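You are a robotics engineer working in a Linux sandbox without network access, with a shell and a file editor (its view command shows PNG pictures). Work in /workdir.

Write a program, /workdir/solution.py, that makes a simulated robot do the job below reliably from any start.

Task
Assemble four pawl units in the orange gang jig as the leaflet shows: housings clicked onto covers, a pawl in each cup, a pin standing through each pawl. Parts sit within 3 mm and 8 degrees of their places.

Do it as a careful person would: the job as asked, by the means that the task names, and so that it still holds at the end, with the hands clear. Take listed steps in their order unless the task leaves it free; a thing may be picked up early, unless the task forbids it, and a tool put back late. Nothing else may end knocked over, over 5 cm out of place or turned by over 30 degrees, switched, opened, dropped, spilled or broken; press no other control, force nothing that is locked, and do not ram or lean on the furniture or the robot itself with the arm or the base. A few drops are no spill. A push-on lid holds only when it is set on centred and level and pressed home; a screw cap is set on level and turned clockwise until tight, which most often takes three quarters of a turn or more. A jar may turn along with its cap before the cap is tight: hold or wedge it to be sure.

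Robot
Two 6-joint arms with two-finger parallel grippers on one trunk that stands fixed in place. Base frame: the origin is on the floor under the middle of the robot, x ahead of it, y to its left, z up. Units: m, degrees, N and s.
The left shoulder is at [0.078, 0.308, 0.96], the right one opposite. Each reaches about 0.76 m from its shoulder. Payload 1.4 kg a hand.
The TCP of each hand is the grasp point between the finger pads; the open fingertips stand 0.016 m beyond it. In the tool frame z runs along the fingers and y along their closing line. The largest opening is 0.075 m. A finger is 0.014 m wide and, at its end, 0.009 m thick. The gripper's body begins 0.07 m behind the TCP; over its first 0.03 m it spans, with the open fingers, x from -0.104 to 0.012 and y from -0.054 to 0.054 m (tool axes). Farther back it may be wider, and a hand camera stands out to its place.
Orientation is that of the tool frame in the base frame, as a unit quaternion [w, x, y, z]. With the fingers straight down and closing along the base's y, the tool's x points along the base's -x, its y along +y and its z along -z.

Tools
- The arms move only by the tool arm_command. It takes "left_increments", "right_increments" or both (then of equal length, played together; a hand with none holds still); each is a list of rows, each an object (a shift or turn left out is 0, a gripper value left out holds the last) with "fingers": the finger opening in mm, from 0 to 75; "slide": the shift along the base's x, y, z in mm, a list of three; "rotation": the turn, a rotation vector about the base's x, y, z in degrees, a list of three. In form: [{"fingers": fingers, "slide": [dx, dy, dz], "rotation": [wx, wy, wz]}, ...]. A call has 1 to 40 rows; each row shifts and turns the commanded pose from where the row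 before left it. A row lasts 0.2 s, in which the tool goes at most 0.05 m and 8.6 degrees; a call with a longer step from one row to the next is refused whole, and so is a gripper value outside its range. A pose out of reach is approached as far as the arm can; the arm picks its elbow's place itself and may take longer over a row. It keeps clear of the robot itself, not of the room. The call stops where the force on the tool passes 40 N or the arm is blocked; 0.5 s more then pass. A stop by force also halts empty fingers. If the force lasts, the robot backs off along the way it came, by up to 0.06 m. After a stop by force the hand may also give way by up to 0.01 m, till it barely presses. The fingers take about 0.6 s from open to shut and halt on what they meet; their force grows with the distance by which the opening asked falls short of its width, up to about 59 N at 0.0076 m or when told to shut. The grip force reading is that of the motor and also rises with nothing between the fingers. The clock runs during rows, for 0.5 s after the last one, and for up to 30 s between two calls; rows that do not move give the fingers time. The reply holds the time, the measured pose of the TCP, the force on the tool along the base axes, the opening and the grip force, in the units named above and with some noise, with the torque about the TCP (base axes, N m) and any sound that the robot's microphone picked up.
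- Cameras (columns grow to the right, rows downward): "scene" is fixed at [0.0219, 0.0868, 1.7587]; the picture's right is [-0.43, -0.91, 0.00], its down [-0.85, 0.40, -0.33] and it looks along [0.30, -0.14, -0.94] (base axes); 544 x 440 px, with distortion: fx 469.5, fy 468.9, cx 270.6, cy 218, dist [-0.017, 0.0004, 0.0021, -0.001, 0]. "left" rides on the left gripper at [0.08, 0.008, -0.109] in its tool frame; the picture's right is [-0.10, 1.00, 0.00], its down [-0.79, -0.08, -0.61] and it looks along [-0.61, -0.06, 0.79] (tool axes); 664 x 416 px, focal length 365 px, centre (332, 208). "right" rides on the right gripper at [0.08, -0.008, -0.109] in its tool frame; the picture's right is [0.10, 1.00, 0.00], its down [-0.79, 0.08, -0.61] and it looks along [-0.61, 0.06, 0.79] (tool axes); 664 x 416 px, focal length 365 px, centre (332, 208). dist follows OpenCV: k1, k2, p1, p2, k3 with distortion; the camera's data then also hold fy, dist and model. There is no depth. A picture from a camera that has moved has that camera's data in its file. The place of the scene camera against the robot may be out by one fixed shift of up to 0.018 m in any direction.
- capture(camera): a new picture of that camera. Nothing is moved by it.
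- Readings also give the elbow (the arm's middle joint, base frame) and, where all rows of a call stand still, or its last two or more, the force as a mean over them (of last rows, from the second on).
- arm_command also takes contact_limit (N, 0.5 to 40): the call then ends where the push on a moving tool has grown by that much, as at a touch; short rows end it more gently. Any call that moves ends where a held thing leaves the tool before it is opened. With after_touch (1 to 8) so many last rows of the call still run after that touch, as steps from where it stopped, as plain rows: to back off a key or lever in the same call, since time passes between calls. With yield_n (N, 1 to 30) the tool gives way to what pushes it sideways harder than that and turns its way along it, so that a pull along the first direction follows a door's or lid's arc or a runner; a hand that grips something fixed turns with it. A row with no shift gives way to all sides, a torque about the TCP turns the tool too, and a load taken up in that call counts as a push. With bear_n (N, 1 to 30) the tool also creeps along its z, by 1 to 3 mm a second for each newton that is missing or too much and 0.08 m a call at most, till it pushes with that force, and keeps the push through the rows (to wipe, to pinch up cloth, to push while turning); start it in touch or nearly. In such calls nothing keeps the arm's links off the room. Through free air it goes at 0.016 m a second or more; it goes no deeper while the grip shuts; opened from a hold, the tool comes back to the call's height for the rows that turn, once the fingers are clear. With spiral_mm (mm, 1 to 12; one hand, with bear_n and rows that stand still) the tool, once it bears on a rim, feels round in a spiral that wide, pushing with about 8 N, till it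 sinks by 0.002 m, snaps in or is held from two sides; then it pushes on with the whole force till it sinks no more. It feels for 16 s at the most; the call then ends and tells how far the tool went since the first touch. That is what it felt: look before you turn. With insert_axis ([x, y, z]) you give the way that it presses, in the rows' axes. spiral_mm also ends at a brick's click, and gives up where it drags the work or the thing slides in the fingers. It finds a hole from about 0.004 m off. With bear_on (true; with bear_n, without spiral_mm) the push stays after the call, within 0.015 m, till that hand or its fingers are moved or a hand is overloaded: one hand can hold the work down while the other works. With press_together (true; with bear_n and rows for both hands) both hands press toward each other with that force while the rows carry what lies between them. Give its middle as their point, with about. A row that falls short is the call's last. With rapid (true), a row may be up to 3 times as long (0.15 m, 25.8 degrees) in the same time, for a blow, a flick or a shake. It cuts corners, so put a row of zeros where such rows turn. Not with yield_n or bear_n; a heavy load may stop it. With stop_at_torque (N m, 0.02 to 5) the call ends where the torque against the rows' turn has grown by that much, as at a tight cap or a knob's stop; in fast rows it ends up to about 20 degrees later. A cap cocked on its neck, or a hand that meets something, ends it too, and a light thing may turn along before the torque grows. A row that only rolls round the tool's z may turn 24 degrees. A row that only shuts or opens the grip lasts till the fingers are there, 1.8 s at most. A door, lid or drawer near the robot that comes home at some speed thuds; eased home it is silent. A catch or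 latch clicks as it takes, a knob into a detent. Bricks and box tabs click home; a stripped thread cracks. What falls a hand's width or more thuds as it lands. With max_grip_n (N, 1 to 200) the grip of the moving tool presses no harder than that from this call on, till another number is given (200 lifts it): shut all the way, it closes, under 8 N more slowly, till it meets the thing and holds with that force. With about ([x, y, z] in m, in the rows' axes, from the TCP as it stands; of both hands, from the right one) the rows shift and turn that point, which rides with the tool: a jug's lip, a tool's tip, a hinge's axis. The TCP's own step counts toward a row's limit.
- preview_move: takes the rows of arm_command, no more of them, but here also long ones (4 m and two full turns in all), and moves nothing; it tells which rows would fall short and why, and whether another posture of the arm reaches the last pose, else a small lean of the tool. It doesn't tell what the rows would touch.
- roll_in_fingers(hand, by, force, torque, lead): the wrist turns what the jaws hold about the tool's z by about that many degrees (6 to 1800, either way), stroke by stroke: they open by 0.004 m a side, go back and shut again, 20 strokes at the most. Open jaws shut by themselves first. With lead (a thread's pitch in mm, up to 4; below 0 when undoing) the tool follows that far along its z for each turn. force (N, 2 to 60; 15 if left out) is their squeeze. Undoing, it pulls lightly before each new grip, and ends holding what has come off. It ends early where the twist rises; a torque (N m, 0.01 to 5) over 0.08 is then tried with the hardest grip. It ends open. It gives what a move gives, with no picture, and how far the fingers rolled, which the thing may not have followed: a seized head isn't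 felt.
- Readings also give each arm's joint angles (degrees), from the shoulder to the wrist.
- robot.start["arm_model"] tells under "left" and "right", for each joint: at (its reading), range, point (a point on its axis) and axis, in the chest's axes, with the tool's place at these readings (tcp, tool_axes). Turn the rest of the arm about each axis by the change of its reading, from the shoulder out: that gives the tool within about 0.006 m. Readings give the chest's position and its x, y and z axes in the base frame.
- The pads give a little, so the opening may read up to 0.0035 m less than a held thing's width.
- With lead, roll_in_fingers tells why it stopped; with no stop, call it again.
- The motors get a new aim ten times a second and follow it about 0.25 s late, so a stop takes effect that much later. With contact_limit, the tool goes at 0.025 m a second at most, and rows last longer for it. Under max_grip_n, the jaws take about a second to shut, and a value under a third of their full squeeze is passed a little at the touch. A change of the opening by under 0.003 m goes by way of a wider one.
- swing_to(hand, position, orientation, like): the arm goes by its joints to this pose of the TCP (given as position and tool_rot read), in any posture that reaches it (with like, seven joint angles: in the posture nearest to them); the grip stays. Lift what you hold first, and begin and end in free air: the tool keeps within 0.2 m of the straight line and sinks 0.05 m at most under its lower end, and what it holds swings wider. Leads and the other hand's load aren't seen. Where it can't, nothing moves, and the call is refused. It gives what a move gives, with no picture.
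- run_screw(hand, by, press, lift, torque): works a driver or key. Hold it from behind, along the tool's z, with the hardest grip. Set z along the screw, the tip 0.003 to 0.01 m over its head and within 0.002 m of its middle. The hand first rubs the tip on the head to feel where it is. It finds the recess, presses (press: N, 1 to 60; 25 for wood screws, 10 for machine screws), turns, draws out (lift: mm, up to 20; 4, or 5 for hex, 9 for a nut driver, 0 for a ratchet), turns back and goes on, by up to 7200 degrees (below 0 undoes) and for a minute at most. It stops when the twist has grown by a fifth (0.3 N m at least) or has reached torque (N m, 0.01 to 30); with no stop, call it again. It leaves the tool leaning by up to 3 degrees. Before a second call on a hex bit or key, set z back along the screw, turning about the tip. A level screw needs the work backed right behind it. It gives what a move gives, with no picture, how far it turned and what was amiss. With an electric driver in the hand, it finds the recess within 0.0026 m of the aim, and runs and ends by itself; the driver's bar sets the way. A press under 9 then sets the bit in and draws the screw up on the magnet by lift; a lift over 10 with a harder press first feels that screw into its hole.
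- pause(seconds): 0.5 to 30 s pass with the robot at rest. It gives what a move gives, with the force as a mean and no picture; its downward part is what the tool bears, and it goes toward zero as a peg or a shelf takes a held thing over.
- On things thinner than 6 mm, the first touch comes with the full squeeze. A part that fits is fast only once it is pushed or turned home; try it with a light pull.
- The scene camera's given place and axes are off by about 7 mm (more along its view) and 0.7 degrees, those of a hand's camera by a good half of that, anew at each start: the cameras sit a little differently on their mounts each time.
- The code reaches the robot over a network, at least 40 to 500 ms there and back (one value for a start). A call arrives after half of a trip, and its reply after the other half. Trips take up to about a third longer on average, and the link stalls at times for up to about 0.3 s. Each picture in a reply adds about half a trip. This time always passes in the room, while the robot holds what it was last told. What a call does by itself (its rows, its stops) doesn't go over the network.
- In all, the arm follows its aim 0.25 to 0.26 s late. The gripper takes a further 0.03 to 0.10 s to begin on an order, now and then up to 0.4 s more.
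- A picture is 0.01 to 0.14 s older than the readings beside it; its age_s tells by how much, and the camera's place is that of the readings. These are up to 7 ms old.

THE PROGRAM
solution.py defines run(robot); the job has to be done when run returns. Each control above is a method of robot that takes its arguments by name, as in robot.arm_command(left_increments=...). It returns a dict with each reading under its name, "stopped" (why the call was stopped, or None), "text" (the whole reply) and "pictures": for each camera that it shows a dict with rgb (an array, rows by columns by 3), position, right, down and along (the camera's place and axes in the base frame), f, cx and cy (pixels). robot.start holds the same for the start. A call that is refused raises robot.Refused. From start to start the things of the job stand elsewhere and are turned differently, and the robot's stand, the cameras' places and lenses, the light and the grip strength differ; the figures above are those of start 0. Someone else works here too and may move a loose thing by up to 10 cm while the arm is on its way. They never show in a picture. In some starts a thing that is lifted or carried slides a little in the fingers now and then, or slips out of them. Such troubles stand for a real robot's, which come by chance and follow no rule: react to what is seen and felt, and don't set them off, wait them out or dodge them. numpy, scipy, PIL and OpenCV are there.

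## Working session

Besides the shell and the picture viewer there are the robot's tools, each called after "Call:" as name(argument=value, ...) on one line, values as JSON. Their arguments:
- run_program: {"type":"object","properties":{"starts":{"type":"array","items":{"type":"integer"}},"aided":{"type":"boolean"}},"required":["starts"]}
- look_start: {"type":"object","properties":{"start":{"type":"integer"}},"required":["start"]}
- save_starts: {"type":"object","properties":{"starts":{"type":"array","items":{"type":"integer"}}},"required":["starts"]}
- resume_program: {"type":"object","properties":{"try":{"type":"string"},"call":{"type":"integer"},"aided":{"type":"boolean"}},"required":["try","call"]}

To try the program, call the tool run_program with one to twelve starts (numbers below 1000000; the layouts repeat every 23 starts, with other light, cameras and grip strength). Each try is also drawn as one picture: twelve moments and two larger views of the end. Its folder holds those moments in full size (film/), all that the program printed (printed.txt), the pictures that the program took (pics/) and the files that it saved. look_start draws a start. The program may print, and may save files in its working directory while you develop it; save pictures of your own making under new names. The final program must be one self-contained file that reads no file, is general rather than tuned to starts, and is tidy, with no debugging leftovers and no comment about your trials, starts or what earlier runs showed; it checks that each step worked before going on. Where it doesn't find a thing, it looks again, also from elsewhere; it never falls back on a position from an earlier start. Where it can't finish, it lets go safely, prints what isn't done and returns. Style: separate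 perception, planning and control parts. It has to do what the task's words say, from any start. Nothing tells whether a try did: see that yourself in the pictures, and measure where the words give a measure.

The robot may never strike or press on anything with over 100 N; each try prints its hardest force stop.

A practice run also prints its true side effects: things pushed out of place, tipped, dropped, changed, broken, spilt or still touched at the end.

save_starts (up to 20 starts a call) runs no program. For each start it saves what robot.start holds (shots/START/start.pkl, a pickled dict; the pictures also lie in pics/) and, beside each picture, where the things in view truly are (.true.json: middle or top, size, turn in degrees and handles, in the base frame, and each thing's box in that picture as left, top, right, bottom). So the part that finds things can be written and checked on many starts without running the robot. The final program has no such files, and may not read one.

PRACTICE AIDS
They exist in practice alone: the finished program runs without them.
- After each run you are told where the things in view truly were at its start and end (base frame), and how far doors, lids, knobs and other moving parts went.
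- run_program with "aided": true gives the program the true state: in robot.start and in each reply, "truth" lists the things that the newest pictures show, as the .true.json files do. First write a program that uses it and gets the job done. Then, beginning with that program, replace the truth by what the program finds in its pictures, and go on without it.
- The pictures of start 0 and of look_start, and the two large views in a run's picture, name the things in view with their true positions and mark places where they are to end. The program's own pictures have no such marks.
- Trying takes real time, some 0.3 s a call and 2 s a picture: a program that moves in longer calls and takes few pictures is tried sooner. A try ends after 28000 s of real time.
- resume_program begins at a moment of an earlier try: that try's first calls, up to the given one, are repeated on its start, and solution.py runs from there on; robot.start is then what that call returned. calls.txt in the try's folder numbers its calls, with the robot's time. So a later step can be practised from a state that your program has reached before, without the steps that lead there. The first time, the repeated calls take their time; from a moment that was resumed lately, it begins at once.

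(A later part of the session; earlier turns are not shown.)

```bash
cd /workdir && wc -l src/*.py && cat src/a_head.py src/b_shape.py src/c_models.py
```

```text
   123 src/a_head.py
   162 src/b_shape.py
   243 src/c_models.py
   489 src/d_track.py
   264 src/e_scene.py
   127 src/f_small.py
   457 src/g_plan.py
   202 src/h_arm.py
   122 src/i_job.py
   188 src/j_hands.py
   254 src/k_job.py
  2631 total
"""Assemble four pawl units in the orange gang jig.

The file has five parts: geometry, models, perception, planning and control.
Lengths are in millimetres. Poses are 4x4 matrices in the world frame, which is the robot's base
frame lifted to the table top. A twist is (shift, rotation vector) in the axes of its pose.
"""
import collections
import copy
import functools
import itertools

import cv2
import numpy as np
from scipy import ndimage
from scipy.sparse.csgraph import dijkstra
from scipy.spatial import ConvexHull
from scipy.spatial.transform import Rotation

DEG = np.pi / 180
AHEAD, LEFT, UP = np.eye(3)
SIDES = ("left", "right")


# ============================================================================
# Geometry
# ============================================================================

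def skew(v):
    return np.array([[0, -v[2], v[1]], [v[2], 0, -v[0]], [-v[1], v[0], 0]], float)


def unit(vectors):
    vectors = np.asarray(vectors, float)
    return vectors / np.maximum(np.linalg.norm(vectors, axis=-1, keepdims=True), 1e-12)


def turn(axis, angles):
    """Rotation matrices about a unit axis, for one angle in radians or for many."""
    k, angles = skew(axis), np.asarray(angles, float)[..., None, None]
    return np.eye(3) + np.sin(angles) * k + (1 - np.cos(angles)) * (k @ k)


def rot(vector):
    return turn(unit(vector), np.linalg.norm(vector))


def rotvec(frame):
    return Rotation.from_matrix(frame[..., :3, :3]).as_rotvec()


def orthogonal(matrix):
    u, _, vt = np.linalg.svd(matrix)
    return u @ vt


def angle_about(axis, u, v):
    """The turn about a unit axis that takes direction u to direction v."""
    return np.arctan2(np.cross(u, v) @ axis, np.sum(u * v, -1) - (u @ axis) * (v @ axis))


def pose(position=(0, 0, 0), rotation=np.eye(3)):
    result = np.zeros(np.broadcast_shapes(np.shape(position)[:-1], np.shape(rotation)[:-2]) + (4, 4))
    result[..., :3, :3], result[..., :3, 3], result[..., 3, 3] = rotation, position, 1
    return result


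def flat_pose(x, y, z, yaw=0.0):
    return pose((x, y, z), turn(UP, yaw * DEG))


def raised(frame, height):
    return pose(np.multiply.outer(height, UP)) @ frame


def inv(frame):
    back = np.swapaxes(frame[..., :3, :3], -1, -2)
    return pose(-(back @ frame[..., :3, 3:])[..., 0], back)


def apply(frame, points):
    """Carries points through one pose, or through each of many."""
    moved = np.asarray(points, float) @ np.swapaxes(frame[..., :3, :3], -1, -2)
    return moved + (frame[:3, 3] if frame.ndim == 2 else frame[..., None, :3, 3])


def from_twist(twist):
    return pose(twist[:3], rot(twist[3:]))


def to_twist(frame):
    return np.r_[frame[:3, 3], rotvec(frame)]


def adjoint(frame):
    """Carries a twist from the axes of `frame` into its parent's axes."""
    r = frame[:3, :3]
    return np.block([[r, skew(frame[:3, 3]) @ r], [np.zeros((3, 3)), r]])


def apart(first, second):
    """Distance in millimetres and angle in degrees between two poses."""
    twist = to_twist(inv(first) @ second)
    return np.linalg.norm(twist[:3]), np.linalg.norm(twist[3:]) / DEG


def yaw_of(frame):
    return np.arctan2(frame[1, 0] - frame[0, 1], frame[0, 0] + frame[1, 1]) / DEG


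def tilt_of(frame):
    return np.arccos(np.clip(frame[..., 2, 2], -1, 1)) / DEG


def spread(shift, angle):
    """Covariance of a twist from standard deviations in millimetres and degrees."""
    return np.diag(np.r_[np.broadcast_to(shift, 3), np.broadcast_to(angle, 3) * DEG] ** 2)


def grid(*axes):
    """All combinations of the given values, one to a row."""
    return np.array(list(itertools.product(*axes)), float)


# ============================================================================
# Models
# ============================================================================

def arc(x, y, radius, first, last, count):
    angles = np.linspace(first, last, count) * DEG
    return np.c_[x + radius * np.cos(angles), y + radius * np.sin(angles)]


def circle(x, y, radius, sides=24):
    return arc(x, y, radius, 0, 360, sides + 1)[:-1]


def box(x0, x1, y0, y1):
    return np.array([[x0, y0], [x1, y0], [x1, y1], [x0, y1]], float)


class Solid:
    """A counter-clockwise outline lofted from z0 to z1; a bore removes material instead.

    `rim` names the picture cue that marks its top edge, `side` the cue of its silhouette;
    `marked` limits both to so many of the outline's first sides.
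    """

    def __init__(self, outline, z0, z1, top=None, rim=None, side=None, bore=False, marked=None):
        top = outline if top is None else top
        self.low = np.c_[outline, np.full(len(outline), z0)]
        self.high = np.c_[top, np.broadcast_to(z1, len(top))]
        self.rim, self.side, self.bore, self.marked = rim, side, bore, marked

    def edges(self):
        """Yields (from, to, normal of one face, normal of the other, cue, is a rim)."""
        low, high = self.low, self.high
        low_next, high_next = np.roll(low, -1, 0), np.roll(high, -1, 0)
        faces = unit(np.cross(low_next + high_next - low - high, high + high_next - low - low_next))
        if self.bore:
            faces = -faces
        for i, face in enumerate(faces[:self.marked]):
            if self.rim or self.side:
                yield high[i], high_next[i], face, UP, self.rim or self.side, bool(self.rim)
            if self.side:
                yield low[i], low_next[i], face, -UP, self.side, False
                yield low[i], high[i], face, faces[i - 1], self.side, False

    def skin(self, spacing):
        """Points on the solid's side faces."""
        points = []
        for share in np.linspace(0, 1, int(np.ptp(np.r_[self.low, self.high][:, 2]) / spacing) + 2):
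            ring = self.low + share * (self.high - self.low)
            for start, end in zip(ring, np.roll(ring, -1, 0)):
                count = int(np.linalg.norm(end - start) / spacing) + 1
                points.append(np.linspace(start, end, count, endpoint=False))
        return np.vstack(points)


def thinned(points, spacing):
    return points[np.unique(np.round(points / spacing), axis=0, return_index=True)[1]]


class Shape:
    """A rigid model: a distance field for sight lines and clearance, and edges to find it by.

    Its silhouette doesn't show in front of a shape of the same `shade`.
    """

    def __init__(self, solids, voxel, spacing, shade=None):
        self.solids, self.voxel, self.spacing, self.shade = solids, voxel, spacing, shade
        self.corners = np.vstack([ring for s in solids if not s.bore for ring in (s.low, s.high)])
        self.low = self.corners.min(0) - 2 * voxel
        self.high = self.corners.max(0) + 2 * voxel
        self.middle = (self.low + self.high) / 2
        self.radius = np.linalg.norm(self.corners - self.middle, axis=1).max()
        self.skin = thinned(np.vstack([s.skin(2 * spacing) for s in solids if not s.bore]), 2 * spacing)
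        self.field = ndimage.distance_transform_edt(self._voxels() == 0, voxel).astype(np.float32)
        self._sample_edges()

    def _voxels(self):
        voxels = np.zeros(np.ceil((self.high - self.low) / self.voxel).astype(int)[::-1] + 1, np.uint8)
        for solid in self.solids:
            z0, z1 = solid.low[0, 2], solid.high[:, 2].min()
            for k, layer in enumerate(voxels):
                share = (self.low[2] + k * self.voxel - z0) / (z1 - z0)
                if -1e-6 <= share <= 1 + solid.bore * self.voxel / (z1 - z0):
                    outline = (solid.low + share * (solid.high - solid.low) - self.low)[:, :2]
                    cells = np.round(outline / self.voxel * 16).astype(np.int32)
                    cv2.fillPoly(layer, [cells], int(not solid.bore), shift=4)
        return voxels

    def _sample_edges(self):
        rows, cues = [], []
        for solid in self.solids:
            for start, end, first, second, cue, rim in solid.edges():
                length = np.linalg.norm(end - start)
                count = max(1, round(length / self.spacing))
                for share in (np.arange(count) + 0.5) / count:
                    rows.append(np.r_[start + share * (end - start), unit(end - start),
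                                      first, second, rim, length / count])
                    cues.append(cue)
        table = np.array(rows).reshape(-1, 14)
        beside = table[:, :3] + 1.6 * self.voxel * (table[:, 6:9] * (1, 1, 0) - 0.5 * UP)
        open_air = (table[:, 12] == 0) | (self.distance(beside) > 0)
        table, self.cues = table[open_air], np.array(cues)[open_air]
        self.points, self.tangents, self.first, self.second = np.split(table[:, :12], 4, axis=1)
        self.rim, self.length = table[:, 12] > 0, table[:, 13]

    def distance(self, points):
        """Distance of points from the shape, to about half a voxel; zero inside it."""
        cells = (points - self.low) / self.voxel
        near = np.clip(cells, 0, np.array(self.field.shape[::-1]) - 1)
        x, y, z = np.moveaxis((near + 0.5).astype(int), -1, 0)
        return np.hypot(self.field[z, y, x], np.linalg.norm(cells - near, axis=-1) * self.voxel)

    def bounds(self):
        return self.low, self.high

    def lumps(self):
        """The corners of each solid."""
        return [np.r_[solid.low, solid.high] for solid in self.solids if not solid.bore]

    def meets(self, eye, directions, far):
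        """The distances at which rays from `eye` meet the shape; `far` where they don't before that."""
        with np.errstate(divide="ignore", invalid="ignore"):
            a, b = ((corner - eye) / directions for corner in self.bounds())
        reach = np.maximum(np.minimum(a, b).max(1), 0)
        leave = np.minimum(np.maximum(a, b).min(1), far)
        rays, distances = np.nonzero(leave > reach)[0], far.copy()
        while len(rays):
            steps = np.minimum(reach[rays] + np.arange(6)[:, None] * self.voxel, leave[rays])
            free = self.distance(eye + steps[..., None] * directions[rays])
            distances[rays] = np.where(free == 0, steps, far[rays]).min(0)
            reach[rays] = steps[-1] + np.maximum(free[-1] - self.voxel, self.voxel)
            rays = rays[(free > 0).all(0) & (reach[rays] < leave[rays])]
        return distances


class Jaws(Shape):
    """The hand in its tool frame. It is modelled at one opening and stretched to any other."""

    GAP = 6.0
    stretch = 0.0

    def opened(self, width):
        jaws = copy.copy(self)
        jaws.stretch = (width - self.GAP) / 2
        jaws.points, jaws.skin = jaws.stretched(self.points), jaws.stretched(self.skin)
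        jaws.radius = self.radius + jaws.stretch
        return jaws

    def stretched(self, points):
        return points + np.sign(points) * LEFT * self.stretch

    def lumps(self):
        return [self.stretched(corners) for corners in super().lumps()]

    def distance(self, points):
        side = points[..., 1:2]
        return super().distance(points - np.sign(side) * np.minimum(np.abs(side), self.stretch) * LEFT)

    def bounds(self):
        return self.low - self.stretch * LEFT, self.high + self.stretch * LEFT


# The jig and the parts share their axes when assembled: x runs to the far, wavy edge, and the
# origin of a cover or housing lies on its post's axis, level with its lowest point.
PARTS = ("cover", "housing", "pawl", "pin")
PLATE = 15.9
STATIONS = ((52, -50), (52, 50), (-52, -50), (-52, 50))
SLOTS = (-66, -22, 22, 66)
RACK_FLOOR = 8
BOLT = (14, 82)
CUP = (-25.45, 16.97)
BODY_RADIUS = 29.03
LUGS = ((39.9, 32.0), (34.7, 32.0), (30.5, -32.0), (11.87, -32.0), (-23.4, -21.88))
WAVE = np.c_[[33.3, 35.8, 37.5, 38.9, 39.9, 40.6, 40.6, 40.3, 40.3, 40.9, 41.7, 43.1, 44.3, 44.0],
             [-29, -25.5, -21.4, -16.3, -10.2, -3.1, 4.1, 10.2, 16.3, 19.4, 21.9, 24.4, 27, 29]]
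PAWL_FLANK = np.array([(8.9, 1.5), (7.5, 2.4), (4.2, 4.2), (1.6, 5.7), (-1.8, 5.9), (-4.3, 7.55),
                       (-5.73, 7.5), (-5.0, 3.4), (-5.7, 1.75)])
PAWL_CORNERS = ((9.57, 0, 0), (-5.73, 7.5, 0), (-5.73, -7.5, 0))
PAWL_PLATE, PAWL_HEIGHT = 3.16, 9.52
PIN_LENGTH = 25.0
# The bench top (near right corner, far left corner) from the pin rack that is bolted to it.
BENCH = ((-300, -350), (410, 750))
# Where each part rests: covers and housings above the table, pawls and pins above the housing's origin.
SEATS = {"cover": PLATE + 1.5, "housing": PLATE + 20.8, "pawl": 9.3, "pin": 3.8}

# A way to hold a part: the tool's pose in the part's axes as the fingers begin to close and once they
# have squared it up, the width between the pads, and a point of the part that they centre.
Grasp = collections.namedtuple("Grasp", "pose settled width pinch cost")

# Sections of a finger as it shows in pictures: z, back, front, and the inner and outer face beyond half the opening.
FINGER = ((-60, -80, 6.45, 5.1, 25), (-52.9, -72.1, 6.45, 5.1, 25),
          (-10.2, -27.9, 5.9, 0.54, 7.54), (16, -6.3, 6, 0, 2.7))


def finger_solids(sections, opening):
    for sign in (1, -1):
        rings = [box(back, front, *sorted(sign * (opening / 2 + np.array(faces))))
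                 for _, back, front, *faces in sections]
        for k in range(len(rings) - 1):
            yield Solid(rings[k], sections[k][0], sections[k + 1][0], rings[k + 1],
                        side="finger" if k else None)


def hand_shape():
    palm = Solid(box(-104, 12, -29, 29), -75, -57)
    return Jaws([*finger_solids(FINGER, Jaws.GAP), palm], 0.8, 1.5, "dark")


def jig_shape():
    solids = [Solid(box(-101.85, 101.85, -99.9, 99.9), 0, PLATE - 0.7, rim="orange")]
    upright = functools.partial(Solid, z0=PLATE - 0.7, side="on orange")
    solids += [upright(circle(x, y, 3.8, 16), z1=PLATE + 0.8) for x, y in grid((-94, 94), (-92, 92))]
    for x, y in STATIONS:
        solids += [
            upright(circle(x, y, 12.8), z1=PLATE + 14),
            upright(box(x + 13.3, x + 20.75, y - 11.7, y + 11.7), z1=PLATE + 13.4),
            upright(circle(x - 27.67, y + 18.44, 3.08, 12), z1=PLATE + 19.7, rim="white"),
            Solid(circle(x, y, 8.58), PLATE + 14, PLATE + 29.6, side="any"),
            Solid(circle(x, y, 8.58), PLATE + 29.6, PLATE + 34.8, circle(x, y, 5.3), rim="white")]
        for guide in ((x + 21.17, y + 32.2), (x + 21.17, y - 32.2)):
            solids += [
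                upright(circle(*guide, 2.41, 12), z1=PLATE + 22.4),
                Solid(circle(*guide, 2.41, 12), PLATE + 22.4, PLATE + 27.9, circle(*guide, 0.5, 12),
                      side="any")]
    return Shape(solids, 0.9, 1.5)


def bolted_strip():
    bolts = [Solid(circle(BOLT[0], y, 4, 16), 7.2, 8.6, side="dark") for y in (-BOLT[1], BOLT[1])]
    return [Solid(box(-19.87, 19.87, -87.93, 87.93), 0, 7.2, rim="blue"), *bolts]


def strip_shape():
    solids = bolted_strip() + [Solid(box(-19.3, 19.3, -87.3, 87.3), 7, 8)]
    for y in SLOTS:
        solids += [Solid(circle(0, y, 4.5, 16), 8, 16, side="any"), Solid(circle(0, y, 1.2, 8), 16, 20)]
    return Shape(solids, 0.5, 1.5)


def rack_shape():
    solids = bolted_strip() + [Solid(box(-8, 8, -80, 80), 7.2, 16.8, rim="any")]
    solids += [Solid(circle(0, y, 2.25, 12), RACK_FLOOR, 16.8, rim="blue", bore=True) for y in SLOTS]
    return Shape(solids, 0.5, 1.5)


def leaflet_shape():
    """The stand, with the origin in the middle of its front foot."""
    foot = Solid(np.roll(box(0, 30, -210, 210), 2, 0), 0, 1, rim="white", marked=3)
    return Shape([Solid(box(8, 193, -202, 202), 0, 267, box(92, 101, -202, 202)), foot], 4, 8)


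def lug_solids(places, z0, z1, around=(0, 0), side=None):
    for x, y in places:
        outward = unit((0, y) if x > 0 else np.subtract((x, y), around))
        heading = np.arctan2(outward[1], outward[0]) / DEG
        end = arc(x, y, 2.3, heading - 90, heading + 90, 7)
        yield Solid(np.vstack([end[0] - 3.2 * outward, end, end[-1] - 3.2 * outward]), z0, z1, rim="white", side=side)
        yield Solid(circle(x, y, 0.86, 6), z0, z1, rim="white", bore=True)


def shell_solids(z0, z1, lip_z0, lip_heights):
    """The plate that cover and housing share, and its wavy edge."""
    heights = np.interp(WAVE[:, 1], np.linspace(-29, 29, 5), lip_heights)
    yield Solid(np.vstack([arc(0, 0, BODY_RADIUS - 1, 90, 270, 25), WAVE * (1, 0.965) - (1.5, 0)]), z0, z1)
    yield Solid(np.vstack([WAVE, WAVE[::-1] - (2, 0)]), lip_z0, np.r_[heights, heights[::-1]],
                rim="white", marked=len(WAVE) - 1)


def wall_outline(left_end, right_end):
    outer, inner = (np.vstack([[(left_end, r)], arc(0, 0, r, 90, 270, 25), [(right_end, -r)]])
                    for r in (BODY_RADIUS, BODY_RADIUS - 1.5))
    return np.vstack([outer, inner[::-1]])


def cover_shape():
    return Shape([*shell_solids(11.5, 13.7, 13.5, (15.6, 16.7, 17.0, 16.6, 17.8)),
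                  Solid(wall_outline(44, 33), 11.5, 18.4, rim="white", marked=26),
                  *lug_solids((*LUGS, (-20.07, 25.07)), 15.3, 18.3),
                  Solid(circle(0, 0, 9.65), 11, 13.7, rim="white", bore=True)], 0.5, 1.2, "pale")


def housing_shape():
    return Shape([*shell_solids(0, 7.5, 0, (8.9, 8.2, 8.0, 8.25, 7.4)),
                  Solid(wall_outline(25, 25), 0, 7.95, rim="white", marked=26),
                  *lug_solids(LUGS, 0, 2.95),
                  *lug_solids(((-21.84, 30.37), (-37.4, 23.88), (-36.75, 9.05)), 7.4, 14.35, CUP, "neutral"),
                  Solid(circle(0, 0, 11.22), 7, 34.35, rim="white"),
                  Solid(circle(*CUP, 12.25), 6.5, 15.3, rim="white", side="neutral"),
                  Solid(circle(0, 0, 9.77), 0, 34.35, rim="white", bore=True),
                  Solid(circle(*CUP, 10.81), 9.3, 15.3, rim="white", bore=True),
                  Solid(circle(*CUP, 1.5, 12), 0, 9.3, rim="white", bore=True)], 0.5, 1.2, "pale")


def pawl_shape():
    """The pawl stands on its flat side, with the broad lobe along x."""
    outline = np.vstack([[(9.57, 0)], PAWL_FLANK, [(-5.93, 0)], PAWL_FLANK[::-1] * (1, -1)])
    return Shape([Solid(outline, 0, PAWL_PLATE, side="grey"),
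                  Solid(circle(0, 0, 3.8, 20), PAWL_PLATE, PAWL_HEIGHT, side="grey")], 0.25, 0.7, "dark")


def pin_shape():
    shank = circle(0, 0, 1.48, 12)
    return Shape([Solid(circle(0, 0, 0.6, 12), 0, 2.5, shank, side="pale"),
                  Solid(shank, 2.5, PIN_LENGTH - 2, side="pale"),
                  Solid(circle(0, 0, 2.46, 16), PIN_LENGTH - 2, PIN_LENGTH, side="pale")], 0.25, 0.8, "pale")


SHAPES = {"hand": hand_shape, "jig": jig_shape, "strip": strip_shape, "rack": rack_shape,
          "leaflet": leaflet_shape, "cover": cover_shape, "housing": housing_shape,
          "pawl": pawl_shape, "pin": pin_shape}


@functools.cache
def shape_of(kind):
    return SHAPES[kind]()


class Chain:
    """The nominal kinematics of one arm: a slewing joint, three pitch joints, yaw and roll."""

    def __init__(self, start, side):
        model = start["arm_model"][side]
        used = np.linalg.norm(model["axis"], axis=1) > 0.5
        chest = pose(1000 * np.array(start["chest position"]), orthogonal(np.transpose(start["chest axes"])))
        self.home = np.array(model["at"])[used] * DEG
        self.limits = np.array(model["range"])[used].T * DEG
        self.points = apply(chest, 1000 * np.array(model["point"])[used])
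        self.axes = unit(np.array(model["axis"])[used] @ chest[:3, :3].T)
        self.tool = chest @ pose(1000 * np.array(model["tcp"]), orthogonal(np.transpose(model["tool_axes"])))
        self.wrist = self.points[4] + self.axes[4] * ((self.points[5] - self.points[4]) @ self.axes[4])

    def motions(self, joints):
        """How each link has moved from its home pose, for one posture or for many."""
        motion, result = np.eye(4), []
        for axis, point, angle in zip(self.axes, self.points, np.moveaxis(joints - self.home, -1, 0)):
            rotation = turn(axis, angle)
            motion = motion @ pose(point - rotation @ point, rotation)
            result.append(motion)
        return result

    def forward(self, joints):
        return self.motions(joints)[-1] @ self.tool

    def screws(self, joints):
        """A point on each joint's axis, and the axis."""
        motions = self.motions(joints)
        return (np.array([apply(m, point) for m, point in zip(motions, self.points)]),
                np.array([m[:3, :3] @ axis for m, axis in zip(motions, self.axes)]))

    def jacobian(self, joints, point=(0, 0, 0)):
        """How a point of the tool shifts and how the tool turns with each joint, in the base's axes."""
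        points, axes = self.screws(joints)
        return np.c_[np.cross(axes, apply(self.forward(joints), point) - points), axes].T

    def fitted(self, tool, angles):
        """The posture that best agrees with rounded readings of the tool's pose and of the joints."""
        guess, weights = self.forward(angles), np.repeat([DEG, 1], 3)
        misses = np.r_[(tool - guess)[:3, 3], rotvec(tool @ inv(guess))]
        rows = self.jacobian(angles) * weights[:, None]
        return angles + np.linalg.solve(rows.T @ rows + np.eye(6), rows.T @ (misses * weights))

    def inverse(self, tool):
        """The posture for one tool pose or for many; not a number where it is out of reach."""
        slew, pitch, _, _, yaw, roll = self.axes
        base, shoulder, elbow, hand = self.points[:4]
        motion = tool @ inv(self.tool)
        q1 = angle_about(slew, self.wrist - base, motion[..., :3, :3] @ self.wrist + motion[..., :3, 3] - base)
        back = turn(slew, -q1)
        motion = pose(base - back @ base, back) @ motion
        rotation = motion[..., :3, :3]
        pointing = rotation @ roll
        q5 = (np.arcsin(np.clip(pointing @ pitch, -1, 1)) - np.arcsin(roll @ pitch)) \
            * np.sign(np.cross(yaw, roll) @ pitch)
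        total = angle_about(pitch, turn(yaw, q5) @ roll, pointing)
        rest = turn(yaw, -q5) @ turn(pitch, -total) @ rotation
        q6 = angle_about(roll, yaw, rest @ yaw)
        reach = rotation @ self.wrist + motion[..., :3, 3] - turn(pitch, total) @ (self.wrist - hand) - shoulder
        upper, fore = elbow - shoulder, hand - elbow
        cosine = (np.sum(reach ** 2, -1) - upper @ upper - fore @ fore) \
            / (2 * np.linalg.norm(upper) * np.linalg.norm(fore))
        q3 = np.arccos(np.where(np.abs(cosine) <= 1, cosine, np.nan)) - angle_about(pitch, upper, fore)
        q2 = angle_about(pitch, upper + turn(pitch, q3) @ fore, reach)
        joints = self.home + np.stack([q1, q2, q3, total - q2 - q3, q5, q6], -1)
        return (joints + np.pi) % (2 * np.pi) - np.pi

    def posture(self, tool):
        """The posture for one tool pose, with the model's rounding errors worked out."""
        return self.inverse(tool @ inv(self.forward(self.inverse(tool))) @ tool)

    def slack(self, joints):
        """Degrees from the nearest joint limit or the stretched elbow; negative if unreachable."""
        gaps = np.minimum(joints - self.limits[0], self.limits[1] - joints) / DEG
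        gaps[..., 2] = (gaps[..., 2] - 8) / 2
        return np.nan_to_num(gaps.min(-1), nan=-90)

    def loads(self, joints):
        """The torque that the links' weight puts on each joint, roughly, in newton metres."""
        points, axes = self.screws(joints)
        masses = ((1, (points[1] + points[2]) / 2, 1.2), (2, (points[2] + points[3]) / 2, 1.0),
                  (3, points[4], 0.45), (4, points[5], 0.4),
                  (5, apply(self.forward(joints), (-40, 0, -90)), 0.7))
        return sum((np.arange(6) <= link) * (np.cross(centre - points, -0.00981 * mass * UP) * axes).sum(1)
                   for link, centre, mass in masses)
```

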